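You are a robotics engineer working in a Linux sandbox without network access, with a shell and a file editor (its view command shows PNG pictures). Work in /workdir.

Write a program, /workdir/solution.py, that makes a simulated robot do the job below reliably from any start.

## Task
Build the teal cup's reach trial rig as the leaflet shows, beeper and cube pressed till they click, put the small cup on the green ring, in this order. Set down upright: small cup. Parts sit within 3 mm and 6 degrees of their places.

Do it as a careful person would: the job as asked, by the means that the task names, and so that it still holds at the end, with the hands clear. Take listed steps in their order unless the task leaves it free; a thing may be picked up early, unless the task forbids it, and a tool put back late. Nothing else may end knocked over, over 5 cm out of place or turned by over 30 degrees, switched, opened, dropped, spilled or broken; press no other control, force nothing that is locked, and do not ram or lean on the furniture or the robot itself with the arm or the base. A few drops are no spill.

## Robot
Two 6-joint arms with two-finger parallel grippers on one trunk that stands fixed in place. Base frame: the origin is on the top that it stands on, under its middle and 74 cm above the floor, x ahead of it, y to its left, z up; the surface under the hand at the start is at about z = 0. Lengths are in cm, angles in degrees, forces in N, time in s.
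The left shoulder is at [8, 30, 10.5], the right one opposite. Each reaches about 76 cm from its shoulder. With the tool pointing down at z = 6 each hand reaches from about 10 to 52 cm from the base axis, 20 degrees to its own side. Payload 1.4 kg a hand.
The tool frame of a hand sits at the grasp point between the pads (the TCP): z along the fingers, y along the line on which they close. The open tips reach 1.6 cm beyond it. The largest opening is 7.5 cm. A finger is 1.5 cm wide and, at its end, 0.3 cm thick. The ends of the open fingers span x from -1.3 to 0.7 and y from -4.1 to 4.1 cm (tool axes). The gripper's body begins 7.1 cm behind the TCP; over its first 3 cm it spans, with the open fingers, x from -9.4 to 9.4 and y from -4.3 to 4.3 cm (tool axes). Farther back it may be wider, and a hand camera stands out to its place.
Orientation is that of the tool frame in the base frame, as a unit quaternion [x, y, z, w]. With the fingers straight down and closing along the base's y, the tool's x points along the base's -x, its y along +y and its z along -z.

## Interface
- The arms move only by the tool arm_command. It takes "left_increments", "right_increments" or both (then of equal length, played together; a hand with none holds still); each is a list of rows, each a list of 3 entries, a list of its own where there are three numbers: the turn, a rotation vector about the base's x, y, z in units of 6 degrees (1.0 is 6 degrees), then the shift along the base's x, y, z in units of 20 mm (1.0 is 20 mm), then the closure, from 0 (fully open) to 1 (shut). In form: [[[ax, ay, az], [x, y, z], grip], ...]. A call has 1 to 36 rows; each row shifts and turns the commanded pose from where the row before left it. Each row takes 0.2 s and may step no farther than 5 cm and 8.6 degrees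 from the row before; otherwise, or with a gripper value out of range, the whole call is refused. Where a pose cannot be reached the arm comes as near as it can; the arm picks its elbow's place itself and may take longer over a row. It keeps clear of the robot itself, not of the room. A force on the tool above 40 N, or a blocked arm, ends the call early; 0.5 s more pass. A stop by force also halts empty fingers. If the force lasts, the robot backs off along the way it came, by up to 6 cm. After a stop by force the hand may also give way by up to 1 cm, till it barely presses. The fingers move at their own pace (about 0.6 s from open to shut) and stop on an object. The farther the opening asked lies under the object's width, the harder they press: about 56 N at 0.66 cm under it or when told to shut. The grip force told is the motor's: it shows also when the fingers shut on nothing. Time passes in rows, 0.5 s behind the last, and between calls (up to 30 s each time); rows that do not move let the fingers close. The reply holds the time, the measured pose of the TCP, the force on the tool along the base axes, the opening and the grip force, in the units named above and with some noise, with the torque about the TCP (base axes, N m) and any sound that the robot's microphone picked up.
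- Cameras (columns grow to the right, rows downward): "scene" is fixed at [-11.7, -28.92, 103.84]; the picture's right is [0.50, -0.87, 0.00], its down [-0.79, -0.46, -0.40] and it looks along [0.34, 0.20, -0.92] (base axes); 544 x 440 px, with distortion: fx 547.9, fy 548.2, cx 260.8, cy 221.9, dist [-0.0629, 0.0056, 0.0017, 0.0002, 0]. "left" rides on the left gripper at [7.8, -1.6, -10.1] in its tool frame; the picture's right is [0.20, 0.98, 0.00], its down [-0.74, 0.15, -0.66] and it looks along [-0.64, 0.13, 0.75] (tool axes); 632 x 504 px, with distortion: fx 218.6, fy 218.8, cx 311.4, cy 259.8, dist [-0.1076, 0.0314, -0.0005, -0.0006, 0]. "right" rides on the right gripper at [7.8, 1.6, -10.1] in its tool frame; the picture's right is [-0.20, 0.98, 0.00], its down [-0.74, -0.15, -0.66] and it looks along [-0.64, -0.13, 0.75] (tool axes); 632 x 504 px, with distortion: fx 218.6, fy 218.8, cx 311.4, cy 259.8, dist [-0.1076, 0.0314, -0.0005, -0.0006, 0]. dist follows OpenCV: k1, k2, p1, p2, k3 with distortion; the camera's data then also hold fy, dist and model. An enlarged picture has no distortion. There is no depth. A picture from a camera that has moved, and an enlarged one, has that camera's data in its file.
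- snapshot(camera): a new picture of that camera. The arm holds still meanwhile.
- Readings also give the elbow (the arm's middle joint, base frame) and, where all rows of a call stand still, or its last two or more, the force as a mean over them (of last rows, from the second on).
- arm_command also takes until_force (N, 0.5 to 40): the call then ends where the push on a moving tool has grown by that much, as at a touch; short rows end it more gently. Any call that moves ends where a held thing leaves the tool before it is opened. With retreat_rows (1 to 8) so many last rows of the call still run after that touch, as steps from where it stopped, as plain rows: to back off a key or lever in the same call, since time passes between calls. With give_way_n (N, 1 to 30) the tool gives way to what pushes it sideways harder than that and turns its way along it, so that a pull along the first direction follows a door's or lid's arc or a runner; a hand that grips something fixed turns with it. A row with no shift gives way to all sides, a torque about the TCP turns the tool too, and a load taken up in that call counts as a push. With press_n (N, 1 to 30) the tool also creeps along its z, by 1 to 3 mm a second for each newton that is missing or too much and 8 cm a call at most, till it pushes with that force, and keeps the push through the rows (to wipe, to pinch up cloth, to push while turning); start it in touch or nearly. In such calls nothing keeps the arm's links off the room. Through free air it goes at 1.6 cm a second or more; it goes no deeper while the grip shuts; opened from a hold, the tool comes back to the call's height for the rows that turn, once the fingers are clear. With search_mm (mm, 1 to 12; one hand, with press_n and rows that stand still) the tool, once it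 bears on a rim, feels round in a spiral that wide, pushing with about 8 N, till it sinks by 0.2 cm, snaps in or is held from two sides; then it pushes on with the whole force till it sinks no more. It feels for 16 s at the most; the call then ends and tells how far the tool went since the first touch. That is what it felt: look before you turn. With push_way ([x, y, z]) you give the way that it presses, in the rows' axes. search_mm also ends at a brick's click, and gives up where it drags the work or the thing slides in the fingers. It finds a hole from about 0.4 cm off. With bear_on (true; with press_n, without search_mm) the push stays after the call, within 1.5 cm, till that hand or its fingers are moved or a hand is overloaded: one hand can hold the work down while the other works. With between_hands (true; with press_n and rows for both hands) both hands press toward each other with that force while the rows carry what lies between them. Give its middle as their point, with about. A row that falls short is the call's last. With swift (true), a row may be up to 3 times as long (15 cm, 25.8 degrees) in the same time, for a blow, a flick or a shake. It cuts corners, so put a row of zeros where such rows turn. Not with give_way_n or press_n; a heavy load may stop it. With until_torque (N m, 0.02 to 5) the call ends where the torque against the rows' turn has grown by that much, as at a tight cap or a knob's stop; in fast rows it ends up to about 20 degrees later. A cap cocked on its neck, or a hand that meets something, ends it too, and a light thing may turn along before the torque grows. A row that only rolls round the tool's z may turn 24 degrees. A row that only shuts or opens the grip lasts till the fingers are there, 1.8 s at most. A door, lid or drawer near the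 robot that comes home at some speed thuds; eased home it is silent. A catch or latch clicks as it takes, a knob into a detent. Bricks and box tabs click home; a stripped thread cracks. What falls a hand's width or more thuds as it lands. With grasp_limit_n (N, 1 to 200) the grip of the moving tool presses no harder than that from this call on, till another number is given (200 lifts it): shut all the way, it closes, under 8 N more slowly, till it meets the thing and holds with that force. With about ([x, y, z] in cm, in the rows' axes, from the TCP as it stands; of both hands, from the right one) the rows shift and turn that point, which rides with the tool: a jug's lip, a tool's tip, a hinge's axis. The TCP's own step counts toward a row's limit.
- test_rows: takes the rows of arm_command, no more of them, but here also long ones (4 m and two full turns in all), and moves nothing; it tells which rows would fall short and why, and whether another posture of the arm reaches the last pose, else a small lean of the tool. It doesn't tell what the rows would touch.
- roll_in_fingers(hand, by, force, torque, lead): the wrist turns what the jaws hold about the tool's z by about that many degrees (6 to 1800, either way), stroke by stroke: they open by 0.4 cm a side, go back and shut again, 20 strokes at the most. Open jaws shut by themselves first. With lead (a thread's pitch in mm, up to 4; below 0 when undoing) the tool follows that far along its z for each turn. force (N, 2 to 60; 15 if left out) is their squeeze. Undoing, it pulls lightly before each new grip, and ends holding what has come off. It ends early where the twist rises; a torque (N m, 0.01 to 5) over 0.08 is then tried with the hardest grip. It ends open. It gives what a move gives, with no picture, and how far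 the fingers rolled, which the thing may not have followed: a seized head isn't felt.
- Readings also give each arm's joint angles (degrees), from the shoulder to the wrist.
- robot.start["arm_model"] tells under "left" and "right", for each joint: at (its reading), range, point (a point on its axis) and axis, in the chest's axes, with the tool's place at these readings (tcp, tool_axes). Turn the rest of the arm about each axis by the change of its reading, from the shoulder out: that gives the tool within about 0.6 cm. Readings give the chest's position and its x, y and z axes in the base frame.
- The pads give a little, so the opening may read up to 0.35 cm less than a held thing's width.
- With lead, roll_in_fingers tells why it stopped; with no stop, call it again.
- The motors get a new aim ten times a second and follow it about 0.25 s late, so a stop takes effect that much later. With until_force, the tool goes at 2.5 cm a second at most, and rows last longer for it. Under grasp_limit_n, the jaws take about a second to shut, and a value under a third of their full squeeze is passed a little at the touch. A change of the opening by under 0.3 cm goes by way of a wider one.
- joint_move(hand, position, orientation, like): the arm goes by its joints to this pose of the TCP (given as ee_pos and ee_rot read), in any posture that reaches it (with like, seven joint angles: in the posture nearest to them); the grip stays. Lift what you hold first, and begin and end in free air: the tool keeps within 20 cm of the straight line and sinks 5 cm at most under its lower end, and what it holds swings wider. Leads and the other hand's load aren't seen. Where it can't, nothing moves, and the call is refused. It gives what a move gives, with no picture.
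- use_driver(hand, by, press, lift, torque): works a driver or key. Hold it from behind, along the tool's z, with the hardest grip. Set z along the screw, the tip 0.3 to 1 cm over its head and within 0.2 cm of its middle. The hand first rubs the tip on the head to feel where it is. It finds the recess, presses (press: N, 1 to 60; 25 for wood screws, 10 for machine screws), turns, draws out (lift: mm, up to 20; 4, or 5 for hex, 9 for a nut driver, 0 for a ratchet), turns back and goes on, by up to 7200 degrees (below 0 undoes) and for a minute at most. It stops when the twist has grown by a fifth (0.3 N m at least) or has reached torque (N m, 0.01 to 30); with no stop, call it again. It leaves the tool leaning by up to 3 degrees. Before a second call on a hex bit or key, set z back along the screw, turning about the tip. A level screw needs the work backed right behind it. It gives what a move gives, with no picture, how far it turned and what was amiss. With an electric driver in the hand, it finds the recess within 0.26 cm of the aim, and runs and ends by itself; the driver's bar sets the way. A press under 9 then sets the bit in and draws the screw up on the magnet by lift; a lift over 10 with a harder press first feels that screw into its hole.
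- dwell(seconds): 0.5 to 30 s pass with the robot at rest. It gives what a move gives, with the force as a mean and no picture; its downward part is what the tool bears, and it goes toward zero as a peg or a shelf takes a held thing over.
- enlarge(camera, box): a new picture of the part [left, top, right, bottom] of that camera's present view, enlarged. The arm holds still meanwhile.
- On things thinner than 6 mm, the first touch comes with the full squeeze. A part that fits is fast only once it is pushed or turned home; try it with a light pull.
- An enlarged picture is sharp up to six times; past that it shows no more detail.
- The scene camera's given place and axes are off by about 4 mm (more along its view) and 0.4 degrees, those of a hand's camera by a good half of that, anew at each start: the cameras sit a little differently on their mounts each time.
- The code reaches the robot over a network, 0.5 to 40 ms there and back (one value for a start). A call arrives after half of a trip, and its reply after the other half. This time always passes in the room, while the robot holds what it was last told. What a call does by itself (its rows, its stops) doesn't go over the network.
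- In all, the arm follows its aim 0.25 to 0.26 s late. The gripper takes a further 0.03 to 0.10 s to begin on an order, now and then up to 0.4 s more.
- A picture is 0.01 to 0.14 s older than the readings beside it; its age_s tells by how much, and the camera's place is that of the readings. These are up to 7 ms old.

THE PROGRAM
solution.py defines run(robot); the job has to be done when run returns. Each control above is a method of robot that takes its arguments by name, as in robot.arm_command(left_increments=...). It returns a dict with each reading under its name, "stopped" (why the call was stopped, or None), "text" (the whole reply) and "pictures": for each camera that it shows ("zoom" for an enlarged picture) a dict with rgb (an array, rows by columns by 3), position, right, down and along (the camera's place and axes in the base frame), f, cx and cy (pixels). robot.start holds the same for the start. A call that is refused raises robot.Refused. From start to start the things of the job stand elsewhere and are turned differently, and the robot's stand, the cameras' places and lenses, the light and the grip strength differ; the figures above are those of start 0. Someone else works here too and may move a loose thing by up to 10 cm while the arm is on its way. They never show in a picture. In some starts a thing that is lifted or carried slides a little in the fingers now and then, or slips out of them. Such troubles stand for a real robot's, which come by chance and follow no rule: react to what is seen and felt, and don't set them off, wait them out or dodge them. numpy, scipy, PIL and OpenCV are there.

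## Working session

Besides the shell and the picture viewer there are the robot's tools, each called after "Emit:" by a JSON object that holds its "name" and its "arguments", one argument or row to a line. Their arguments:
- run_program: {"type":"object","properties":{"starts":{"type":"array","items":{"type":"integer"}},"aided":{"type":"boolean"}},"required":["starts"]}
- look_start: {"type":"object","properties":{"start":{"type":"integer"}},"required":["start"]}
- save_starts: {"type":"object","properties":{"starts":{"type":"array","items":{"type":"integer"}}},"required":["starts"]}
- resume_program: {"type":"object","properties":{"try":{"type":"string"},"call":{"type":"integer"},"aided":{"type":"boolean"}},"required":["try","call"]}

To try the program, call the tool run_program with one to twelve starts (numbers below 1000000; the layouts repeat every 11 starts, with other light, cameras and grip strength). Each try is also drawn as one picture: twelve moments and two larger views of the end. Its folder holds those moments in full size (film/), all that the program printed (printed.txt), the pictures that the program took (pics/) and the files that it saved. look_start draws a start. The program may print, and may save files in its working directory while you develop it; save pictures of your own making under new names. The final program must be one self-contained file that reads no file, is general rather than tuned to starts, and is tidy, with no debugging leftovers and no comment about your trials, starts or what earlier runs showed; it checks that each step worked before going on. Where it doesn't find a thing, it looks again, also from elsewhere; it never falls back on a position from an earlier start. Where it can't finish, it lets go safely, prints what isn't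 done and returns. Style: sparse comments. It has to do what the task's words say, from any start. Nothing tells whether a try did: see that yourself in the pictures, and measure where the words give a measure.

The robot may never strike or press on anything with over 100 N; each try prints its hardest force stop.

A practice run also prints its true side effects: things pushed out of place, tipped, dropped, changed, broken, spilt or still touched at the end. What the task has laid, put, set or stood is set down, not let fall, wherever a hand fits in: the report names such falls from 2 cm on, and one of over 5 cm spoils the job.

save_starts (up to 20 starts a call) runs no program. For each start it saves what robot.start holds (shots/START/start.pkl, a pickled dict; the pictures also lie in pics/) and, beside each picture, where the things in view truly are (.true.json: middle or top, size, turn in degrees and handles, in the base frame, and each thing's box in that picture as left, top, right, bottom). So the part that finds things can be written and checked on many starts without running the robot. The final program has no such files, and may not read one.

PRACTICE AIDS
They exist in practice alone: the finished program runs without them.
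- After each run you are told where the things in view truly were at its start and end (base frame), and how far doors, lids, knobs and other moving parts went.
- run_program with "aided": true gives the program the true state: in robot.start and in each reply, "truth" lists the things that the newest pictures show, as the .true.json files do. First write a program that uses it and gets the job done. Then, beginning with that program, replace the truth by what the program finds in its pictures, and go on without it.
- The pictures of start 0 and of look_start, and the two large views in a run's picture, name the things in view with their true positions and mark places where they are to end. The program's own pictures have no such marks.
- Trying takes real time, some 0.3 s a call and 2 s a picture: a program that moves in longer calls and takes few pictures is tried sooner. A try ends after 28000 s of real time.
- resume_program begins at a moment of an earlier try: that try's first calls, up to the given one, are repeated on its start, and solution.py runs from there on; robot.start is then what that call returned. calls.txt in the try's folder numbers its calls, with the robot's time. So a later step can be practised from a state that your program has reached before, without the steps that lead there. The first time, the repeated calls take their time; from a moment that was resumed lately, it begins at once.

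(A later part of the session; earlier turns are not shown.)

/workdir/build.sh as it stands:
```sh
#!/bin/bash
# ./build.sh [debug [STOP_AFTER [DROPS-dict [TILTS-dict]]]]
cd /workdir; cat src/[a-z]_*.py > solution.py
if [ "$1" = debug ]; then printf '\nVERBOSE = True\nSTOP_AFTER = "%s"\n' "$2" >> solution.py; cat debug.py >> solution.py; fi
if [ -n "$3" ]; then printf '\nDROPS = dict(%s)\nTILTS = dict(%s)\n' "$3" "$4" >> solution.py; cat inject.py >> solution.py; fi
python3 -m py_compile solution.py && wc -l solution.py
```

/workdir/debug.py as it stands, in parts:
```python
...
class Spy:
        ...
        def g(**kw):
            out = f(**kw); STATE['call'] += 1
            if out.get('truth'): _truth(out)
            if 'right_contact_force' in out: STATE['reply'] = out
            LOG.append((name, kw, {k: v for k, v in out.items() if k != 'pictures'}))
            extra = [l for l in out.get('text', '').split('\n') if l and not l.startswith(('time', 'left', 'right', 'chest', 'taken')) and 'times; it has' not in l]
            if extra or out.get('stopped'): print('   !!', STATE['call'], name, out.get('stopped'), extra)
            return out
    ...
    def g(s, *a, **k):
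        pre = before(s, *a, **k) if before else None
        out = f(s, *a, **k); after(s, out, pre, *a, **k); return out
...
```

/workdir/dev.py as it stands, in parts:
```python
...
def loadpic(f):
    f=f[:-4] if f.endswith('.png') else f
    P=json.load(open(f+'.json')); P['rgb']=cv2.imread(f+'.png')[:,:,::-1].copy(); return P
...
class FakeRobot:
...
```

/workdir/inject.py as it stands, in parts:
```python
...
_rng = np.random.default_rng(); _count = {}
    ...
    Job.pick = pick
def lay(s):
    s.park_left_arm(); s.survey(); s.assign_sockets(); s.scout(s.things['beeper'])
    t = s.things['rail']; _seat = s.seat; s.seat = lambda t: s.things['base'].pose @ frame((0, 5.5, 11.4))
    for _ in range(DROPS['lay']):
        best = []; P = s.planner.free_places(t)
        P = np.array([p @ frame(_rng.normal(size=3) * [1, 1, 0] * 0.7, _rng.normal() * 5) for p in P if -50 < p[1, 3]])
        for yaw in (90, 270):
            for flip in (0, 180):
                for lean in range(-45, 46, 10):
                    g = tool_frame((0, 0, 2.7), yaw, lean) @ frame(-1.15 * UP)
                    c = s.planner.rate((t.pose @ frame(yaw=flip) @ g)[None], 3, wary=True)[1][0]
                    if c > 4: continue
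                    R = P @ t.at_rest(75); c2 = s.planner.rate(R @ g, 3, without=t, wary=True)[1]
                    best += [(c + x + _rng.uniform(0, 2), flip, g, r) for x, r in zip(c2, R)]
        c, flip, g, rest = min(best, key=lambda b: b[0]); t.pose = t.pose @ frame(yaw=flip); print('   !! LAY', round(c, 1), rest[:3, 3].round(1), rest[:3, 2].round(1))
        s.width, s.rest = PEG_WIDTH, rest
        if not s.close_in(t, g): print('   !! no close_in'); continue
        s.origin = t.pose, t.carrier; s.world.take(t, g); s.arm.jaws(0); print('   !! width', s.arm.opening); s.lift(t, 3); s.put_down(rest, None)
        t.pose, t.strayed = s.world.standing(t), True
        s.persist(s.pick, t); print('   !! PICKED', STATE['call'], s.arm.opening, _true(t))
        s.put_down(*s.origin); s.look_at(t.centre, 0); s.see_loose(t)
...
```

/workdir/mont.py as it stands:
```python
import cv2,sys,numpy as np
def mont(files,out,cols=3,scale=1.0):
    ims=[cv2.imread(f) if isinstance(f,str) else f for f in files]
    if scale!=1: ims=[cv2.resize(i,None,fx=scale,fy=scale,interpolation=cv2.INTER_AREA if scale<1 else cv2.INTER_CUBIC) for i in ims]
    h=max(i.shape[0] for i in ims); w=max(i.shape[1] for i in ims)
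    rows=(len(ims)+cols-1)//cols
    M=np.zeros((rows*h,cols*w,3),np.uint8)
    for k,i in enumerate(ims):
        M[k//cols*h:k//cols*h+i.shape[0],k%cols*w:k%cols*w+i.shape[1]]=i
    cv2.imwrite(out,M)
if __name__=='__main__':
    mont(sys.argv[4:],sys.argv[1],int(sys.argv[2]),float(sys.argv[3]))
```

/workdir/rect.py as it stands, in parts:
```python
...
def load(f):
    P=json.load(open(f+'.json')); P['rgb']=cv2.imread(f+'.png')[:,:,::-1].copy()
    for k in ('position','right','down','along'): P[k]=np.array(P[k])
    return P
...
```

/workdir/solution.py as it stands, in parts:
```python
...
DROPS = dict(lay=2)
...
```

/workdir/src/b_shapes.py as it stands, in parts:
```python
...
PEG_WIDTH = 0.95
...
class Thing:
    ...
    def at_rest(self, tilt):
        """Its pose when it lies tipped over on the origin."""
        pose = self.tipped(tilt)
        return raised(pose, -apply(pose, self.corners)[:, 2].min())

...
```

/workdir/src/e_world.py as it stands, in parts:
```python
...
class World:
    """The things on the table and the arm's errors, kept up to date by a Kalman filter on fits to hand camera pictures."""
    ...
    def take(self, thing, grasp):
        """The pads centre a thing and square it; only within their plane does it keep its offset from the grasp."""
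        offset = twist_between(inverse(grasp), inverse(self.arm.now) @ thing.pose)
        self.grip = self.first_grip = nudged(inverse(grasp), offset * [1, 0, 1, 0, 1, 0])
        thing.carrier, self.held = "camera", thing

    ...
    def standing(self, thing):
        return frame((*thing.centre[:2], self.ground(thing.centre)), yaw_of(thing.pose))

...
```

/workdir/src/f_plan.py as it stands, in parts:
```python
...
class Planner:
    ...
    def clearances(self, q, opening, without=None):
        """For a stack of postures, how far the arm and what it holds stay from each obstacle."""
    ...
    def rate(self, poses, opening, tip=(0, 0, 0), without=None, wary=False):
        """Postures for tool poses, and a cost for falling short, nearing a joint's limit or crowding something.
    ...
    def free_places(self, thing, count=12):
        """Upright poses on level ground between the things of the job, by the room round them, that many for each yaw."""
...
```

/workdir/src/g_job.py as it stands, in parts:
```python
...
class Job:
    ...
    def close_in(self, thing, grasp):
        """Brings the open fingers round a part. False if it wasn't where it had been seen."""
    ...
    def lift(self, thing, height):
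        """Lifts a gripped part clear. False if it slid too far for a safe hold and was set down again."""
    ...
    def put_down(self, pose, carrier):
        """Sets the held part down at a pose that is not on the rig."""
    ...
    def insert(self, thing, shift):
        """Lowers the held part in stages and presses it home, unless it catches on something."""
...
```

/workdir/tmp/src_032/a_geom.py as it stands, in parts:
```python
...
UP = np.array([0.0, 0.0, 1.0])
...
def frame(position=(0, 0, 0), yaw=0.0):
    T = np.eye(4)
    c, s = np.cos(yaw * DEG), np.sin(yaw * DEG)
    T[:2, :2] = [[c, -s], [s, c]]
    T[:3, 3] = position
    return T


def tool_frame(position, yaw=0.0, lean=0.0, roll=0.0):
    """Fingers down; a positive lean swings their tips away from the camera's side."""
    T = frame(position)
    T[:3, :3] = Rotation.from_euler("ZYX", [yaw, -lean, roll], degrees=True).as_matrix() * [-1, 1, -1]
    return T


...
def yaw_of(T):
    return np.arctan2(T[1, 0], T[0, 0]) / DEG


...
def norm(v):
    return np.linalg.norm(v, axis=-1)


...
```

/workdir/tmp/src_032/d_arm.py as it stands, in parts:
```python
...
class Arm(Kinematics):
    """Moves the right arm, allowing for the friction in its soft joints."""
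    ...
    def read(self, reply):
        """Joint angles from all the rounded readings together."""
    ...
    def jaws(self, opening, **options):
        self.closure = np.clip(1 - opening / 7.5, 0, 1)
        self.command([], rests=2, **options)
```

Emit:
{"name": "run_program", "arguments": {
  "starts": [167,168,169,170,171],
  "aided": true
}}

```text
start 167: the program ran to its end; ended at 285 s after 138 calls; force stops 0; side effects: none; picture: runs/034_start167/film.png
truly, at the start (base frame, cm): trial base middle [23.6, -18.4, 1.8], turned -75.0 degrees; slotted post middle [29.6, 17.6, 6.3], turned -95.0 degrees; slotted post middle [29.0, 11.2, 6.3], turned -95.0 degrees; orange screen middle [35.3, 8.6, 4.6], turned -95.0 degrees; top rail middle [22.0, 10.7, 2.3], turned -95.0 degrees; marker cube middle [28.6, 5.7, 2.6], turned -95.0 degrees; blue beeper middle [28.0, -0.8, 2.0], turned -95.0 degrees; small cup middle [27.7, -41.5, 4.1], turned -96.0 degrees; yellow wooden block middle [33.0, 29.0, 2.0], turned -76.0 degrees; blue wooden block middle [28.0, 40.0, 2.0], turned -93.0 degrees; trial rig leaflet middle [53.0, 16.5, 13.3], turned -90.0 degrees; microphone mute button middle [50.6, -16.0, 4.3], slid to -0.0 (shut 0.0, open 0.2); microphone middle [47.5, -14.4, 2.8], turned -26.0 degrees; red wooden block middle [23.0, 32.0, 2.0], turned -110.0 degrees; foam windscreen middle [42.0, -11.7, 3.7], turned -26.0 degrees; red tomato tub middle [38.7, -47.6, 4.1], turned 22.0 degrees
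truly, at the end (base frame, cm): trial base middle [23.6, -18.4, 1.8], turned -75.0 degrees; slotted post middle [29.6, 17.6, 6.3], turned -95.0 degrees; slotted post middle [29.0, 11.2, 6.3], turned -95.0 degrees; orange screen middle [35.3, 8.6, 4.6], turned -95.0 degrees; top rail middle [22.4, 10.5, 2.3], turned -95.0 degrees; marker cube middle [28.6, 5.7, 2.6], turned -95.0 degrees; blue beeper middle [28.0, -0.8, 2.0], turned -95.0 degrees; small cup middle [27.7, -41.5, 4.1], turned -96.0 degrees; green ring top [22.2, -22.9, 1.4], turned -75.0 degrees; blue wooden block middle [28.0, 40.0, 2.0], turned -93.0 degrees; green wooden block middle [22.0, 50.0, 2.0], turned -59.0 degrees; yellow corn tub middle [23.0, 62.0, 2.8], turned -60.0 degrees; cereal bowl middle [52.0, 47.0, 3.4], turned -90.0 degrees; yellow wooden block middle [33.0, 29.0, 2.0], turned -76.0 degrees; red wooden block middle [23.0, 32.0, 2.0], turned -110.0 degrees; foam windscreen middle [42.0, -11.7, 3.7], turned -26.0 degrees
truly, parts that move: microphone mute button slides from 0 (shut) to 2 (open) mm: -0 at the start, -0 to -0 on the way, -0 at the end
OK    !! LAY 1.5 [12.   3.6  1.4] [ 0.9 -0.3  0.3]
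   !! width 0.86
   !! ENDS 23 rail 10 False 0.0
   !! EXAM 26 rail [13.1  3.2  1.4] 90 True true ([10.5, 2.8, 1.5], -104.0, 90)
   !! RIGHT -22 > 54 at [26. 10.  1.] tilt 14
   !! MOVED 27 top rail [10.5  2.8  1.5] -> [ 6.5 -5.   1.5] -104.0 90
   !! find rail
   !! EXAM 31 rail [ 8.7 -4.2  1.5] 90 True true ([6.5, -5.0, 1.5], -104.0, 90)
   !! RIGHT -22 > 54 at [26. 10.  1.] tilt 14
   !! EXAM 52 rail [25.9 10.1  2.3] 0 False true ([22.6, 10.7, 2.3], -95.0, 0)
   !! PICKED 63 2.8 ([22.5, 10.7, 4.9], -95.0, 0)
   !! LAY 1.3 [14.  12.3  1.4] [ 0.8 -0.5  0.3]
   !! width 0.93
   !! find rail
   !! EXAM 97 rail [14.8 11.6  1.6] 91 True true ([11.5, 11.3, 1.5], -120.0, 90)
   !! RIGHT -23 > 54 at [26. 10.  1.] tilt 14
   !! EXAM 116 rail [25.8 10.1  2.3] 0 False true ([22.5, 10.6, 2.3], -95.0, 0)
   !! PICKED 128 2.78 ([22.5, 10.6, 4.8], -95.0, 0)
Not in place: post 1, post 2, cube, beeper, screen, rail, cup

start 168: the program ran to its end; ended at 170 s after 66 calls; force stops 0; side effects: none; picture: runs/034_start168/film.png
truly, at the start (base frame, cm): trial base middle [22.6, -44.6, 1.8], turned -107.0 degrees; slotted post middle [21.5, -2.6, 6.3], turned -90.0 degrees; slotted post middle [21.5, -9.1, 6.3], turned -90.0 degrees; orange screen middle [27.9, -11.1, 4.6], turned -90.0 degrees; top rail middle [14.4, -10.1, 2.3], turned -90.0 degrees; marker cube middle [21.4, -14.6, 2.6], turned -90.0 degrees; blue beeper middle [21.4, -21.1, 2.0], turned -90.0 degrees; small cup middle [25.6, -67.4, 4.1], turned -95.0 degrees; foam windscreen middle [42.0, -31.7, 3.7], turned -26.0 degrees; microphone middle [47.5, -34.4, 2.8], turned -26.0 degrees; microphone mute button middle [50.6, -36.0, 4.3], slid to -0.0 (shut 0.0, open 0.2); cereal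 bowl middle [52.0, 27.0, 3.4], turned -90.0 degrees; blue wooden block middle [28.0, 20.0, 2.0], turned -93.0 degrees; green wooden block middle [22.0, 30.0, 2.0], turned -59.0 degrees; yellow corn tub middle [23.0, 42.0, 2.8], turned -60.0 degrees; yellow wooden block middle [33.0, 9.0, 2.0], turned -76.0 degrees
truly, at the end (base frame, cm): trial base middle [22.6, -44.6, 1.8], turned -107.0 degrees; slotted post middle [21.5, -2.6, 6.3], turned -90.0 degrees; slotted post middle [21.5, -9.1, 6.3], turned -90.0 degrees; orange screen middle [27.9, -11.1, 4.6], turned -90.0 degrees; top rail middle [5.7, -63.6, 1.5], turned -88.0 degrees; marker cube middle [21.4, -14.6, 2.6], turned -90.0 degrees; blue beeper middle [21.4, -21.1, 2.0], turned -90.0 degrees; small cup middle [25.6, -67.4, 4.1], turned -95.0 degrees; green ring top [19.0, -47.7, 1.4], turned -107.0 degrees; yellow corn tub middle [23.0, 42.0, 2.8], turned -60.0 degrees; grey tray middle [47.0, 53.0, 1.8], turned 0.0 degrees; green wooden block middle [22.0, 30.0, 2.0], turned -59.0 degrees; cereal bowl middle [52.0, 27.0, 3.4], turned -90.0 degrees; blue wooden block middle [28.0, 20.0, 2.0], turned -93.0 degrees; red tomato tub middle [41.3, -59.5, 4.1], turned 25.0 degrees; foam windscreen middle [42.0, -31.7, 3.7], turned -26.0 degrees
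truly, parts that move: microphone mute button slides from 0 (shut) to 2 (open) mm: -0 at the start, -0 to -0 on the way, -0 at the end; yellow pole clamp slides from -547 (shut) to 514 (open) mm: -0 at the start, -0 to -0 on the way, -0 at the end
OK    !! LAY 25.6 [ 16.7 -12.5   2.2] [-1.  -0.1  0.3]
   !! width 0.89
   !! find rail
   !! EXAM 26 rail [ 15.4 -12.7   2.2] 90 True true ([16.3, -12.8, 2.3], 92.0, 90)
   !! RIGHT 50 > -40 at [ 14. -67.   0.] tilt 0
   !! EXAM 46 rail [ 14.1 -67.1   1.5] 0 False true ([11.8, -67.0, 1.5], -90.0, 0)
   !! PICKED 55 2.83 ([11.9, -67.0, 4.1], -90.0, 0)
   !! LAY 4.7 [ 29.4 -30.9   1.4] [0.4 0.9 0.3]
   !! MOVED 64 top rail [ 11.9 -67.1   1.5] -> [  5.7 -63.6   1.5] -88.0 0
   !! find rail
   !! no close_in
Not in place: post 1, post 2, cube, beeper, screen, rail, cup

start 169: the program ran to its end; ended at 45 s after 13 calls; force stops 0; side effects: none; picture: runs/034_start169/film.png
truly, at the start (base frame, cm): trial base middle [24.1, -19.8, 1.8], turned -93.0 degrees; slotted post middle [27.6, 19.6, 6.3], turned -97.0 degrees; slotted post middle [26.8, 13.2, 6.3], turned -97.0 degrees; orange screen middle [33.0, 10.4, 4.6], turned -97.0 degrees; top rail middle [19.7, 13.1, 2.3], turned -97.0 degrees; marker cube middle [26.1, 7.7, 2.6], turned -97.0 degrees; blue beeper middle [25.3, 1.3, 2.0], turned -97.0 degrees; small cup middle [28.2, -44.7, 4.1], turned -133.0 degrees; green ring top [21.4, -23.6, 1.4], turned -93.0 degrees; yellow wooden block middle [33.0, 29.0, 2.0], turned -76.0 degrees; blue wooden block middle [28.0, 40.0, 2.0], turned -93.0 degrees; trial rig leaflet middle [53.0, 16.5, 13.3], turned -90.0 degrees; red tomato tub middle [45.2, -44.9, 4.1], turned -36.0 degrees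; microphone mute button middle [50.6, -16.0, 4.3], slid to -0.0 (shut 0.0, open 0.2); red wooden block middle [23.0, 32.0, 2.0], turned -110.0 degrees; microphone middle [47.5, -14.4, 2.8], turned -26.0 degrees
truly, at the end (base frame, cm): trial base middle [24.1, -19.8, 1.8], turned -93.0 degrees; slotted post middle [27.6, 19.6, 6.3], turned -97.0 degrees; slotted post middle [26.8, 13.2, 6.3], turned -97.0 degrees; orange screen middle [33.0, 10.4, 4.6], turned -97.0 degrees; top rail middle [19.7, 13.1, 2.3], turned -97.0 degrees; marker cube middle [26.1, 7.7, 2.6], turned -97.0 degrees; blue beeper middle [25.3, 1.3, 2.0], turned -97.0 degrees; small cup middle [28.2, -44.7, 4.1], turned -133.0 degrees; green ring top [21.4, -23.6, 1.4], turned -93.0 degrees; plywood parts board middle [26.1, 11.3, 1.2], turned -97.0 degrees; blue wooden block middle [28.0, 40.0, 2.0], turned -93.0 degrees; green wooden block middle [22.0, 50.0, 2.0], turned -59.0 degrees; red wooden block middle [23.0, 32.0, 2.0], turned -110.0 degrees; yellow wooden block middle [33.0, 29.0, 2.0], turned -76.0 degrees; cereal bowl middle [52.0, 47.0, 3.4], turned -90.0 degrees; grey tray middle [47.0, 73.0, 1.8], turned 0.0 degrees
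truly, parts that move: microphone mute button slides from 0 (shut) to 2 (open) mm: -0 at the start, -0 to -0 on the way, -0 at the end
Trouble('the arm was held up (out of reach)')    !! LAY 3.4 [ 15.1 -42.8   1.4] [ 0.2 -1.   0.3]
    if not s.close_in(t, g): print('   !! no close_in'); continue

start 170: the program ran to its end; ended at 34 s after 9 calls; force stops 0; side effects: none; picture: runs/034_start170/film.png
truly, at the start (base frame, cm): trial base middle [21.8, -34.9, 1.8], turned -94.0 degrees; slotted post middle [20.3, 7.8, 6.3], turned -98.0 degrees; slotted post middle [19.4, 1.4, 6.3], turned -98.0 degrees; orange screen middle [25.5, -1.6, 4.6], turned -98.0 degrees; top rail middle [12.3, 1.4, 2.3], turned -98.0 degrees; marker cube middle [18.6, -4.1, 2.6], turned -98.0 degrees; blue beeper middle [17.6, -10.5, 2.0], turned -98.0 degrees; small cup middle [25.4, -57.1, 4.1], turned -130.0 degrees; green ring top [19.0, -38.7, 1.4], turned -94.0 degrees; foam windscreen middle [42.0, -21.7, 3.7], turned -26.0 degrees; microphone middle [47.5, -24.4, 2.8], turned -26.0 degrees; microphone mute button middle [50.6, -26.0, 4.3], slid to -0.0 (shut 0.0, open 0.2); blue wooden block middle [28.0, 30.0, 2.0], turned -93.0 degrees; yellow wooden block middle [33.0, 19.0, 2.0], turned -76.0 degrees; cereal bowl middle [52.0, 37.0, 3.4], turned -90.0 degrees; red wooden block middle [23.0, 22.0, 2.0], turned -110.0 degrees
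truly, at the end (base frame, cm): trial base middle [21.8, -34.9, 1.8], turned -94.0 degrees; slotted post middle [20.3, 7.8, 6.3], turned -98.0 degrees; slotted post middle [19.4, 1.4, 6.3], turned -98.0 degrees; orange screen middle [25.5, -1.6, 4.6], turned -98.0 degrees; top rail middle [12.3, 1.4, 2.3], turned -98.0 degrees; marker cube middle [18.6, -4.1, 2.6], turned -98.0 degrees; blue beeper middle [17.6, -10.5, 2.0], turned -98.0 degrees; small cup middle [25.4, -57.1, 4.1], turned -130.0 degrees; green ring top [19.0, -38.7, 1.4], turned -94.0 degrees; plywood parts board middle [18.6, -0.5, 1.2], turned -98.0 degrees; yellow corn tub middle [23.0, 52.0, 2.8], turned -60.0 degrees; green wooden block middle [22.0, 40.0, 2.0], turned -59.0 degrees; blue wooden block middle [28.0, 30.0, 2.0], turned -93.0 degrees; cereal bowl middle [52.0, 37.0, 3.4], turned -90.0 degrees; grey tray middle [47.0, 63.0, 1.8], turned 0.0 degrees; red wooden block middle [23.0, 22.0, 2.0], turned -110.0 degrees
truly, parts that move: microphone mute button slides from 0 (shut) to 2 (open) mm: -0 at the start, -0 to -0 on the way, -0 at the end
Trouble('the arm was held up (out of reach)')    !! LAY 11.1 [ 13.9 -46.4   1.4] [-0.2 -0.9  0.3]
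    if not s.close_in(t, g): print('   !! no close_in'); continue

start 171: the program ran to its end; ended at 48 s after 17 calls; force stops 0; side effects: trial rail is still touched; picture: runs/034_start171/film.png
truly, at the start (base frame, cm): trial base middle [22.9, -18.2, 1.8], turned -93.0 degrees; slotted post middle [21.9, 17.0, 6.3], turned -88.0 degrees; slotted post middle [22.1, 10.5, 6.3], turned -88.0 degrees; orange screen middle [28.7, 8.7, 4.6], turned -88.0 degrees; top rail middle [15.2, 9.2, 2.3], turned -88.0 degrees; marker cube middle [22.3, 5.0, 2.6], turned -88.0 degrees; blue beeper middle [22.5, -1.5, 2.0], turned -88.0 degrees; small cup middle [25.3, -45.2, 4.1], turned -128.0 degrees; green ring top [20.2, -22.1, 1.4], turned -93.0 degrees; yellow wooden block middle [33.0, 29.0, 2.0], turned -76.0 degrees; blue wooden block middle [28.0, 40.0, 2.0], turned -93.0 degrees; trial rig leaflet middle [53.0, 16.5, 13.3], turned -90.0 degrees; microphone mute button middle [50.6, -16.0, 4.3], slid to -0.0 (shut 0.0, open 0.2); red wooden block middle [23.0, 32.0, 2.0], turned -110.0 degrees; microphone middle [47.5, -14.4, 2.8], turned -26.0 degrees; foam windscreen middle [42.0, -11.7, 3.7], turned -26.0 degrees
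truly, at the end (base frame, cm): trial base middle [22.9, -18.2, 1.8], turned -93.0 degrees; slotted post middle [21.9, 17.0, 6.3], turned -88.0 degrees; slotted post middle [22.1, 10.5, 6.3], turned -88.0 degrees; orange screen middle [28.7, 8.7, 4.6], turned -88.0 degrees; top rail middle [15.2, 9.2, 5.0], turned -88.0 degrees; marker cube middle [22.3, 5.0, 2.6], turned -88.0 degrees; blue beeper middle [22.5, -1.5, 2.0], turned -88.0 degrees; small cup middle [25.3, -45.2, 4.1], turned -128.0 degrees; green ring top [20.2, -22.1, 1.4], turned -93.0 degrees; plywood parts board middle [21.7, 8.5, 1.2], turned -88.0 degrees; blue wooden block middle [28.0, 40.0, 2.0], turned -93.0 degrees; green wooden block middle [22.0, 50.0, 2.0], turned -59.0 degrees; yellow corn tub middle [23.0, 62.0, 2.8], turned -60.0 degrees; cereal bowl middle [52.0, 47.0, 3.4], turned -90.0 degrees; red wooden block middle [23.0, 32.0, 2.0], turned -110.0 degrees; yellow wooden block middle [33.0, 29.0, 2.0], turned -76.0 degrees
truly, parts that move: microphone mute button slides from 0 (shut) to 2 (open) mm: -0 at the start, -0 to -0 on the way, -0 at the end
Trouble('no clear way was found for the arm')    !! LAY 12.1 [ 13.9 -43.2   1.4] [ 0.5 -0.8  0.3]
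   !! width 0.87
    s.origin = t.pose, t.carrier; s.world.take(t, g); s.arm.jaws(0); print('   !! width', s.arm.opening); s.lift(t, 3);
```

```bash
cd /workdir; for s in 169 170 171; do echo == $s; sed -n '/LAY/,$p' runs/034_start$s/debug.txt | grep -v '^  File\|^    [a-z]\|^Traceback\|\^\^\|~~' | cut -c1-330 | head -14; done; python3 - <<'E'
import pickle,numpy as np
np.set_printoptions(precision=1,suppress=True,linewidth=170)
for s in (169,170,171):
    L,S=pickle.load(open(f'/workdir/runs/034_start{s}/log.pkl','rb'))
    for e in [e for e in L if e[0]=='state'][-2:]: print(s,'aim',e[1],'q',e[2],'bias',e[3])
E
```

```text
== 169
   !! LAY 3.4 [ 15.1 -42.8   1.4] [ 0.2 -1.   0.3]
    [8] travel at [19.84 13.02  7.25] lead [ 0.29  1.   -0.18  0.16  0.51  0.56] F [ 0.1  0.9 -0.2] w 3.19 
  fit12 [9] v1 board:0.45/79 post 1:0.58/49 post 2:0.77/38 cube:0.72/93 beeper:0.62/45 screen:0.78/22 rail:0.72/94 dcam [ 0.05 -0.03 -0.15] [-0.16 -0.2   0.04]
  fit13 [10] v2 board:0.46/195 post 1:0.55/136 post 2:0.82/89 cube:0.73/245 beeper:0.56/108 screen:0.84/57 rail:0.67/251 dcam [-0.01  0.   -0.03] [-0.   -0.03 -0.04]
    [11] straight at [20.05 13.04  6.02] lead [ 0.2   0.79  0.45 -0.39 -0.34  0.54] F [-0.6  2.1  1.7] w 3.19 
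    [12] nudge at [19.8  13.15  5.94] lead [ 0.38  0.06  0.37 -0.14  0.07  0.6 ] F [-0.3  0.6  0.8] w 3.19 
    [13] straight at [19.82 13.09  4.86] lead [ 0.26  0.07 -0.15  0.14  0.06  0.23] F [0.7 0.6 0. ] w 3.19 
<run_path>.Trouble: the arm was held up (out of reach)
== 170
   !! LAY 11.1 [ 13.9 -46.4   1.4] [-0.2 -0.9  0.3]
    [6] travel at [13.45  1.67  7.43] lead [ 0.22  0.77  0.14 -0.19 -0.51  0.36] F [ 0.4 -0.3 -0.3] w 3.17 
  fit6 [7] v1 board:0.57/85 post 1:0.74/54 post 2:0.80/31 cube:0.77/98 beeper:0.71/50 screen:0.87/21 rail:0.67/93 dcam [ 0.17 -0.06 -0.19] [-0.74 -0.11 -0.25]
  fit7 [8] v2 board:0.56/214 post 1:0.71/127 post 2:0.83/72 cube:0.79/257 beeper:0.67/119 screen:0.89/52 rail:0.66/246 dcam [-0.01  0.04 -0.04] [-0.13 -0.06 -0.13]
    [9] straight at [13.59  1.54  7.13] lead [-0.04  0.15 -0.31  0.15 -0.15 -0.08] F [ 0.1 -0.5  0.7] w 3.17 
<run_path>.Trouble: the arm was held up (out of reach)
== 171
   !! LAY 12.1 [ 13.9 -43.2   1.4] [ 0.5 -0.8  0.3]
    [8] travel at [13.87  9.45  7.06] lead [ 0.31 -1.31  0.86 -0.5   0.52  0.54] F [-0.4  1.3  0.4] w 3.13 
  fit12 [9] v1 board:0.48/82 post 1:0.71/40 post 2:0.84/29 cube:0.74/95 beeper:0.68/50 screen:0.88/17 rail:0.67/91 dcam [-0.08 -0.   -0.17] [-0.07 -0.39 -0.05]
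  fit13 [10] v2 board:0.50/201 post 1:0.60/111 post 2:0.84/75 cube:0.76/247 beeper:0.66/122 screen:0.94/43 rail:0.65/246 dcam [-0.05  0.01 -0.04] [ 0.02 -0.13 -0.06]
    [11] straight at [13.9   9.46  5.85] lead [-0.02  0.28  0.55 -0.27 -0.22  0.39] F [-0.8 -0.3  0. ] w 3.13 
    [12] straight at [13.84  9.39  4.54] lead [ 0.22  0.6   0.35 -0.33  0.38  0.1 ] F [0.6 0.4 1.9] w 3.13 
  fit14 [13] v1 board:0.41/64 rail:0.70/95 dcam [-0.06  0.03  0.05] [0.06 0.01 0.03]
    [14] nudge at [13.88  9.5   4.47] lead [-0.14  0.54 -0.02 -0.29  0.08 -0.25] F [-0.4 -1.  -1.1] w 3.13 
    [15] jaws at [13.87  9.48  4.45] lead [-0.15  0.51  0.   -0.36  0.07 -0.24] F [-0.8 -1.6  0.9] w 0.87 
   !! width 0.87
    [16] straight at [13.88  9.42  7.2 ] lead [-0.05 -1.12 -0.56  0.39  0.16 -0.23] F [ 0.1 -1.  -0.9] w 0.87 
  fit15 [17] v1 rail:0.87/87 dcam [0. 0. 0.] [0. 0. 0.]
     grip [1.45 0.   3.44] d [-0.08  0.    0.03  0.01  0.25  0.06] 
<run_path>.Trouble: no clear way was found for the arm
169 aim [ 84.8  41.8  66.2  74.  135.2  95.9] q [ 84.4  41.7  65.9  74.2 135.1  95.3] bias [ 0.3  0.1 -0.2  0.1  0.1  0.2]
169 aim [ 84.6  42.   67.8  72.1 135.1  95.5] q [ 84.4  41.9  67.9  72.  135.1  95.3] bias [ 0.3  0.1 -0.2  0.1  0.1  0.2]
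170 aim [ 87.3  14.8 101.9  72.7 125.9  98.8] q [ 87.1  14.  101.8  72.9 126.4  98.4] bias [-0.2  0.  -0.3  0.2 -0.2 -0.3]
170 aim [ 87.1  14.2 101.9  72.3 126.3  98.3] q [ 87.1  14.  102.2  72.2 126.4  98.4] bias [-0.   0.1 -0.3  0.1 -0.2 -0.1]
171 aim [ 84.3  26.6  91.2  58.9 122.1  80.3] q [ 84.4  26.1  91.2  59.3 122.   80.5] bias [ 0.1 -0.2  0.   0.   0.1  0.1]
171 aim [ 84.3  24.1  85.6  66.  122.1  80.2] q [ 84.3  25.2  86.2  65.6 121.9  80.4] bias [ 0.1 -0.2  0.   0.   0.1  0.1]
```

```bash
cd /workdir && python3 - <<'E'
import pickle,numpy as np
for s in (169,170):
    L,S=pickle.load(open(f'/workdir/runs/034_start{s}/log.pkl','rb'))
    e=[e for e in L if e[0]=='arm_command'][-1]; print(e[2]['text'][:900], '\n', e[2]['stopped'],'\n')
E
grep -l "out of reach" runs/*/debug.txt
```

```text
time: 45.4
left_ee_pos: [33.71, 48.9, 14.49]
left_ee_rot: [-0.304, 0.953, -0.005, -0.006]
left_contact_force: [-1.1, -0.7, -0.1]
left_torque: [0.02, -0.01, 0.02]
left_grip_width: 7.52
left_grip_force: 0.0
left_joint angles: [-34.5, 25.6, 0.0, 68.8, 86.4, 89.7, 0.9]
left_elbow: [16.93, 37.37, 34.36]
right_ee_pos: [19.0, 13.35, 5.21]
right_ee_rot: [0.082, 0.92, -0.016, 0.383]
right_contact_force: [0.7, 0.6, 0.0]
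right_torque: [-0.01, 0.0, 0.0]
right_grip_width: 3.19
right_grip_force: 0.1
right_joint angles: [84.3, 41.9, 0.0, 67.9, 72.0, 135.1, 95.3]
right_elbow: [7.98, -10.35, 30.13]
right hand out of reach, approached as far as the arm can: row 3 (row 3: the arm would meet the robot's body; short by 0.7 cm and 0.0 degrees)
right joints allow a turn about the tool's z of: [0.0, -60.0]
chest position: [-0.0, 0.01, 10.5]
chest axes: [[1.0, 0.0, 0.0], [0.0, 1.0, 0.0], [0.0, 0.0, 1.0]] 
 None 

time: 34.1
left_ee_pos: [33.81, 48.89, 13.64]
left_ee_rot: [-0.297, 0.955, -0.004, -0.009]
left_contact_force: [0.4, -0.1, 0.1]
left_torque: [0.04, 0.0, 0.01]
left_grip_width: 7.49
left_grip_force: 0.1
left_joint angles: [-34.3, 25.8, 0.0, 70.4, 84.9, 89.9, 0.3]
left_elbow: [17.13, 37.41, 34.22]
right_ee_pos: [13.86, -0.08, 7.44]
right_ee_rot: [0.07, 0.945, -0.054, 0.315]
right_contact_force: [0.1, -0.5, 0.7]
right_torque: [-0.02, -0.04, 0.02]
right_grip_width: 3.17
right_grip_force: 0.0
right_joint angles: [87.1, 14.0, 0.0, 102.2, 72.2, 126.4, 98.4]
right_elbow: [6.47, -21.88, 36.08]
right hand out of reach, approached as far as the arm can: row 2 (row 2: the arm would meet the robot's body; short by 0.5 cm and 0.0 degrees)
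right joints allow a turn about the tool's z of: [10.0, 0.0]
chest position: [-0.02, 0.0, 10.5]
chest axes: [[1.0, 0.0, 0.0], [0.0, 1.0, 0.0], [0.0, 0.0, 1.0]] 
 None 

runs/030_start148/debug.txt
runs/034_start169/debug.txt
runs/034_start170/debug.txt
```

```bash
cd /workdir && cat > tmp/t4.py <<'E'
import os; os.chdir('/workdir'); import sys; sys.path.insert(0,'.')
from dev import *
def load(d):
    L,st=pickle.load(open(d+'/log.pkl','rb')); st['pictures']={'right':loadpic(d+'/pics/000_right')}
    r=FakeRobot(st); a=Arm(r); w=World(r,a); return L,a,Planner(a,w)
for d in ['runs/034_start169','runs/034_start170','runs/030_start148']:
    L,a,p=load(d)
    for i,e in enumerate(L):
        if e[0]=='arm_command' and 'out of reach' in e[2]['text']:
            s=L[i+1]; print(d,[l for l in e[2]['text'].split('\n') if 'reach' in l][0][60:],s[2],p.clearances(s[2][None],e[2]['right_grip_width'])[0])
for d in sorted(glob.glob('runs/032_*')):
    L,a,p=load(d); Q=np.array([e[2] for e in L if e[0]=='state']); g=p.clearances(Q,5); print(d,g.min(0)[3:8])
E
OMP_NUM_THREADS=1 python3 tmp/t4.py
```

```text
runs/034_start169 ow 3 (row 3: the arm would meet the robot's body; short by 0.7 cm and 0.0 degrees) [ 84.35  41.93  67.93  72.   135.07  95.3 ] [ 3.54 18.86 21.9   3.13  9.85 19.77 23.31  1.83 19.01]
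runs/034_start170 ow 2 (row 2: the arm would meet the robot's body; short by 0.5 cm and 0.0 degrees) [ 87.12  14.04 102.19  72.15 126.41  98.4 ] [ 5.84 23.04 25.71 -0.37  5.33 20.61 16.26 14.2  18.34]
runs/030_start148 ow 8 (row 8: joint 4 at its end (1 is at the shoulder); short by 0.3 cm and 4.0 degrees) [ -7.2  -11.48 102.    87.79  93.08 -35.39] [16.63 16.23 10.72 23.82 36.31 13.13 16.99 49.81  7.22]
runs/030_start148 ow 16 (row 16: joint 4 at its end (1 is at the shoulder); short by 0.3 cm and 4.0 degrees) [-19.48  -8.47 101.3   87.7   94.31  65.18] [15.6  14.64 11.65 23.7  35.94 14.72 17.75 49.08 13.3 ]
runs/032_start155 [10.8  10.88  3.44  5.7   8.96]
runs/032_start156 [10.03 11.39  5.54  6.96  7.37]
runs/032_start157 [ 6.04  5.5   5.27  3.42 20.4 ]
runs/032_start158 [ 8.26 11.34  2.39  3.48  4.72]
runs/032_start159 [ 6.53  4.82  0.88  3.7  11.22]
runs/032_start160 [4.13 7.05 2.58 6.1  5.75]
runs/032_start161 [12.92 13.14  4.76  4.27 18.82]
runs/032_start162 [3.63 5.31 2.84 6.86 3.87]
runs/032_start163 [ 1.56  2.67  3.45  2.98 18.66]
runs/032_start164 [ 9.06 11.8   4.54  6.15  5.46]
runs/032_start165 [6.73 8.67 2.16 4.17 3.04]
runs/032_start166 [10.88 13.23  3.4   6.53  9.11]
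```

```bash
cd /workdir && python3 - <<'E'
src=open('inject.py').read(); i=src.index('def lay(s):')
src=src[:i]+'''def lay(s, t):
    best = []; cube = s.things['cube']; upright = _rng.uniform() < 0.35
    if upright: P = np.array([frame(cube.place, yaw_of(t.pose) + y) @ frame((_rng.normal() * 0.7, d * 3.55, 0)) for y in (0, 180) for d in (-1, 1)]); P = P[norm(P[:, :3, 3] - t.place) < 6]
    else: P = np.array([p @ frame(_rng.normal(size=3) * [1, 1, 0] * 1.2, _rng.normal() * 8) for p in s.planner.free_places(t) if norm(p[:3, 3] - t.place) < 28 for _ in range(2)])
    for yaw in (90, 270):
        for flip in (0, 180):
            for lean in range(-40, 41, 10):
                g = tool_frame((0, 0, 2.7), yaw, lean) @ frame(-1.15 * UP)
                c = s.planner.rate((t.pose @ frame(yaw=flip) @ g)[None], 3, wary=True)[1][0]
                if c > 5: continue
                R = P @ t.at_rest(0 if upright else 62); c2 = s.planner.rate(R @ g, 3, without=t, wary=True)[1]
                best += [(c + x + _rng.uniform(0, 1.5), flip, g, r) for x, r in zip(c2, R)]
    c, flip, g, rest = min(best, key=lambda b: b[0]); t.pose = t.pose @ frame(yaw=flip); print('   !! LAY', round(c, 1), rest[:3, 3].round(1), rest[:3, 2].round(1))
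    s.width, s.rest = PEG_WIDTH, rest
    if not s.close_in(t, g): return
    s.origin = t.pose, t.carrier; s.world.take(t, g); s.arm.jaws(0); s.lift(t, 3); s.put_down(rest, None)
    t.pose, t.strayed, s.rest = s.world.standing(t), True, None
_mount = Job.mount
def mount(s, t):
    if t.kind == 'rail' and DROPS.pop('lay', 0): lay(s, t)
    _mount(s, t)
Job.mount = mount
'''
open('inject.py','w').write(src)
E
./build.sh debug rail "lay=1"
```

```text
2066 solution.py
```

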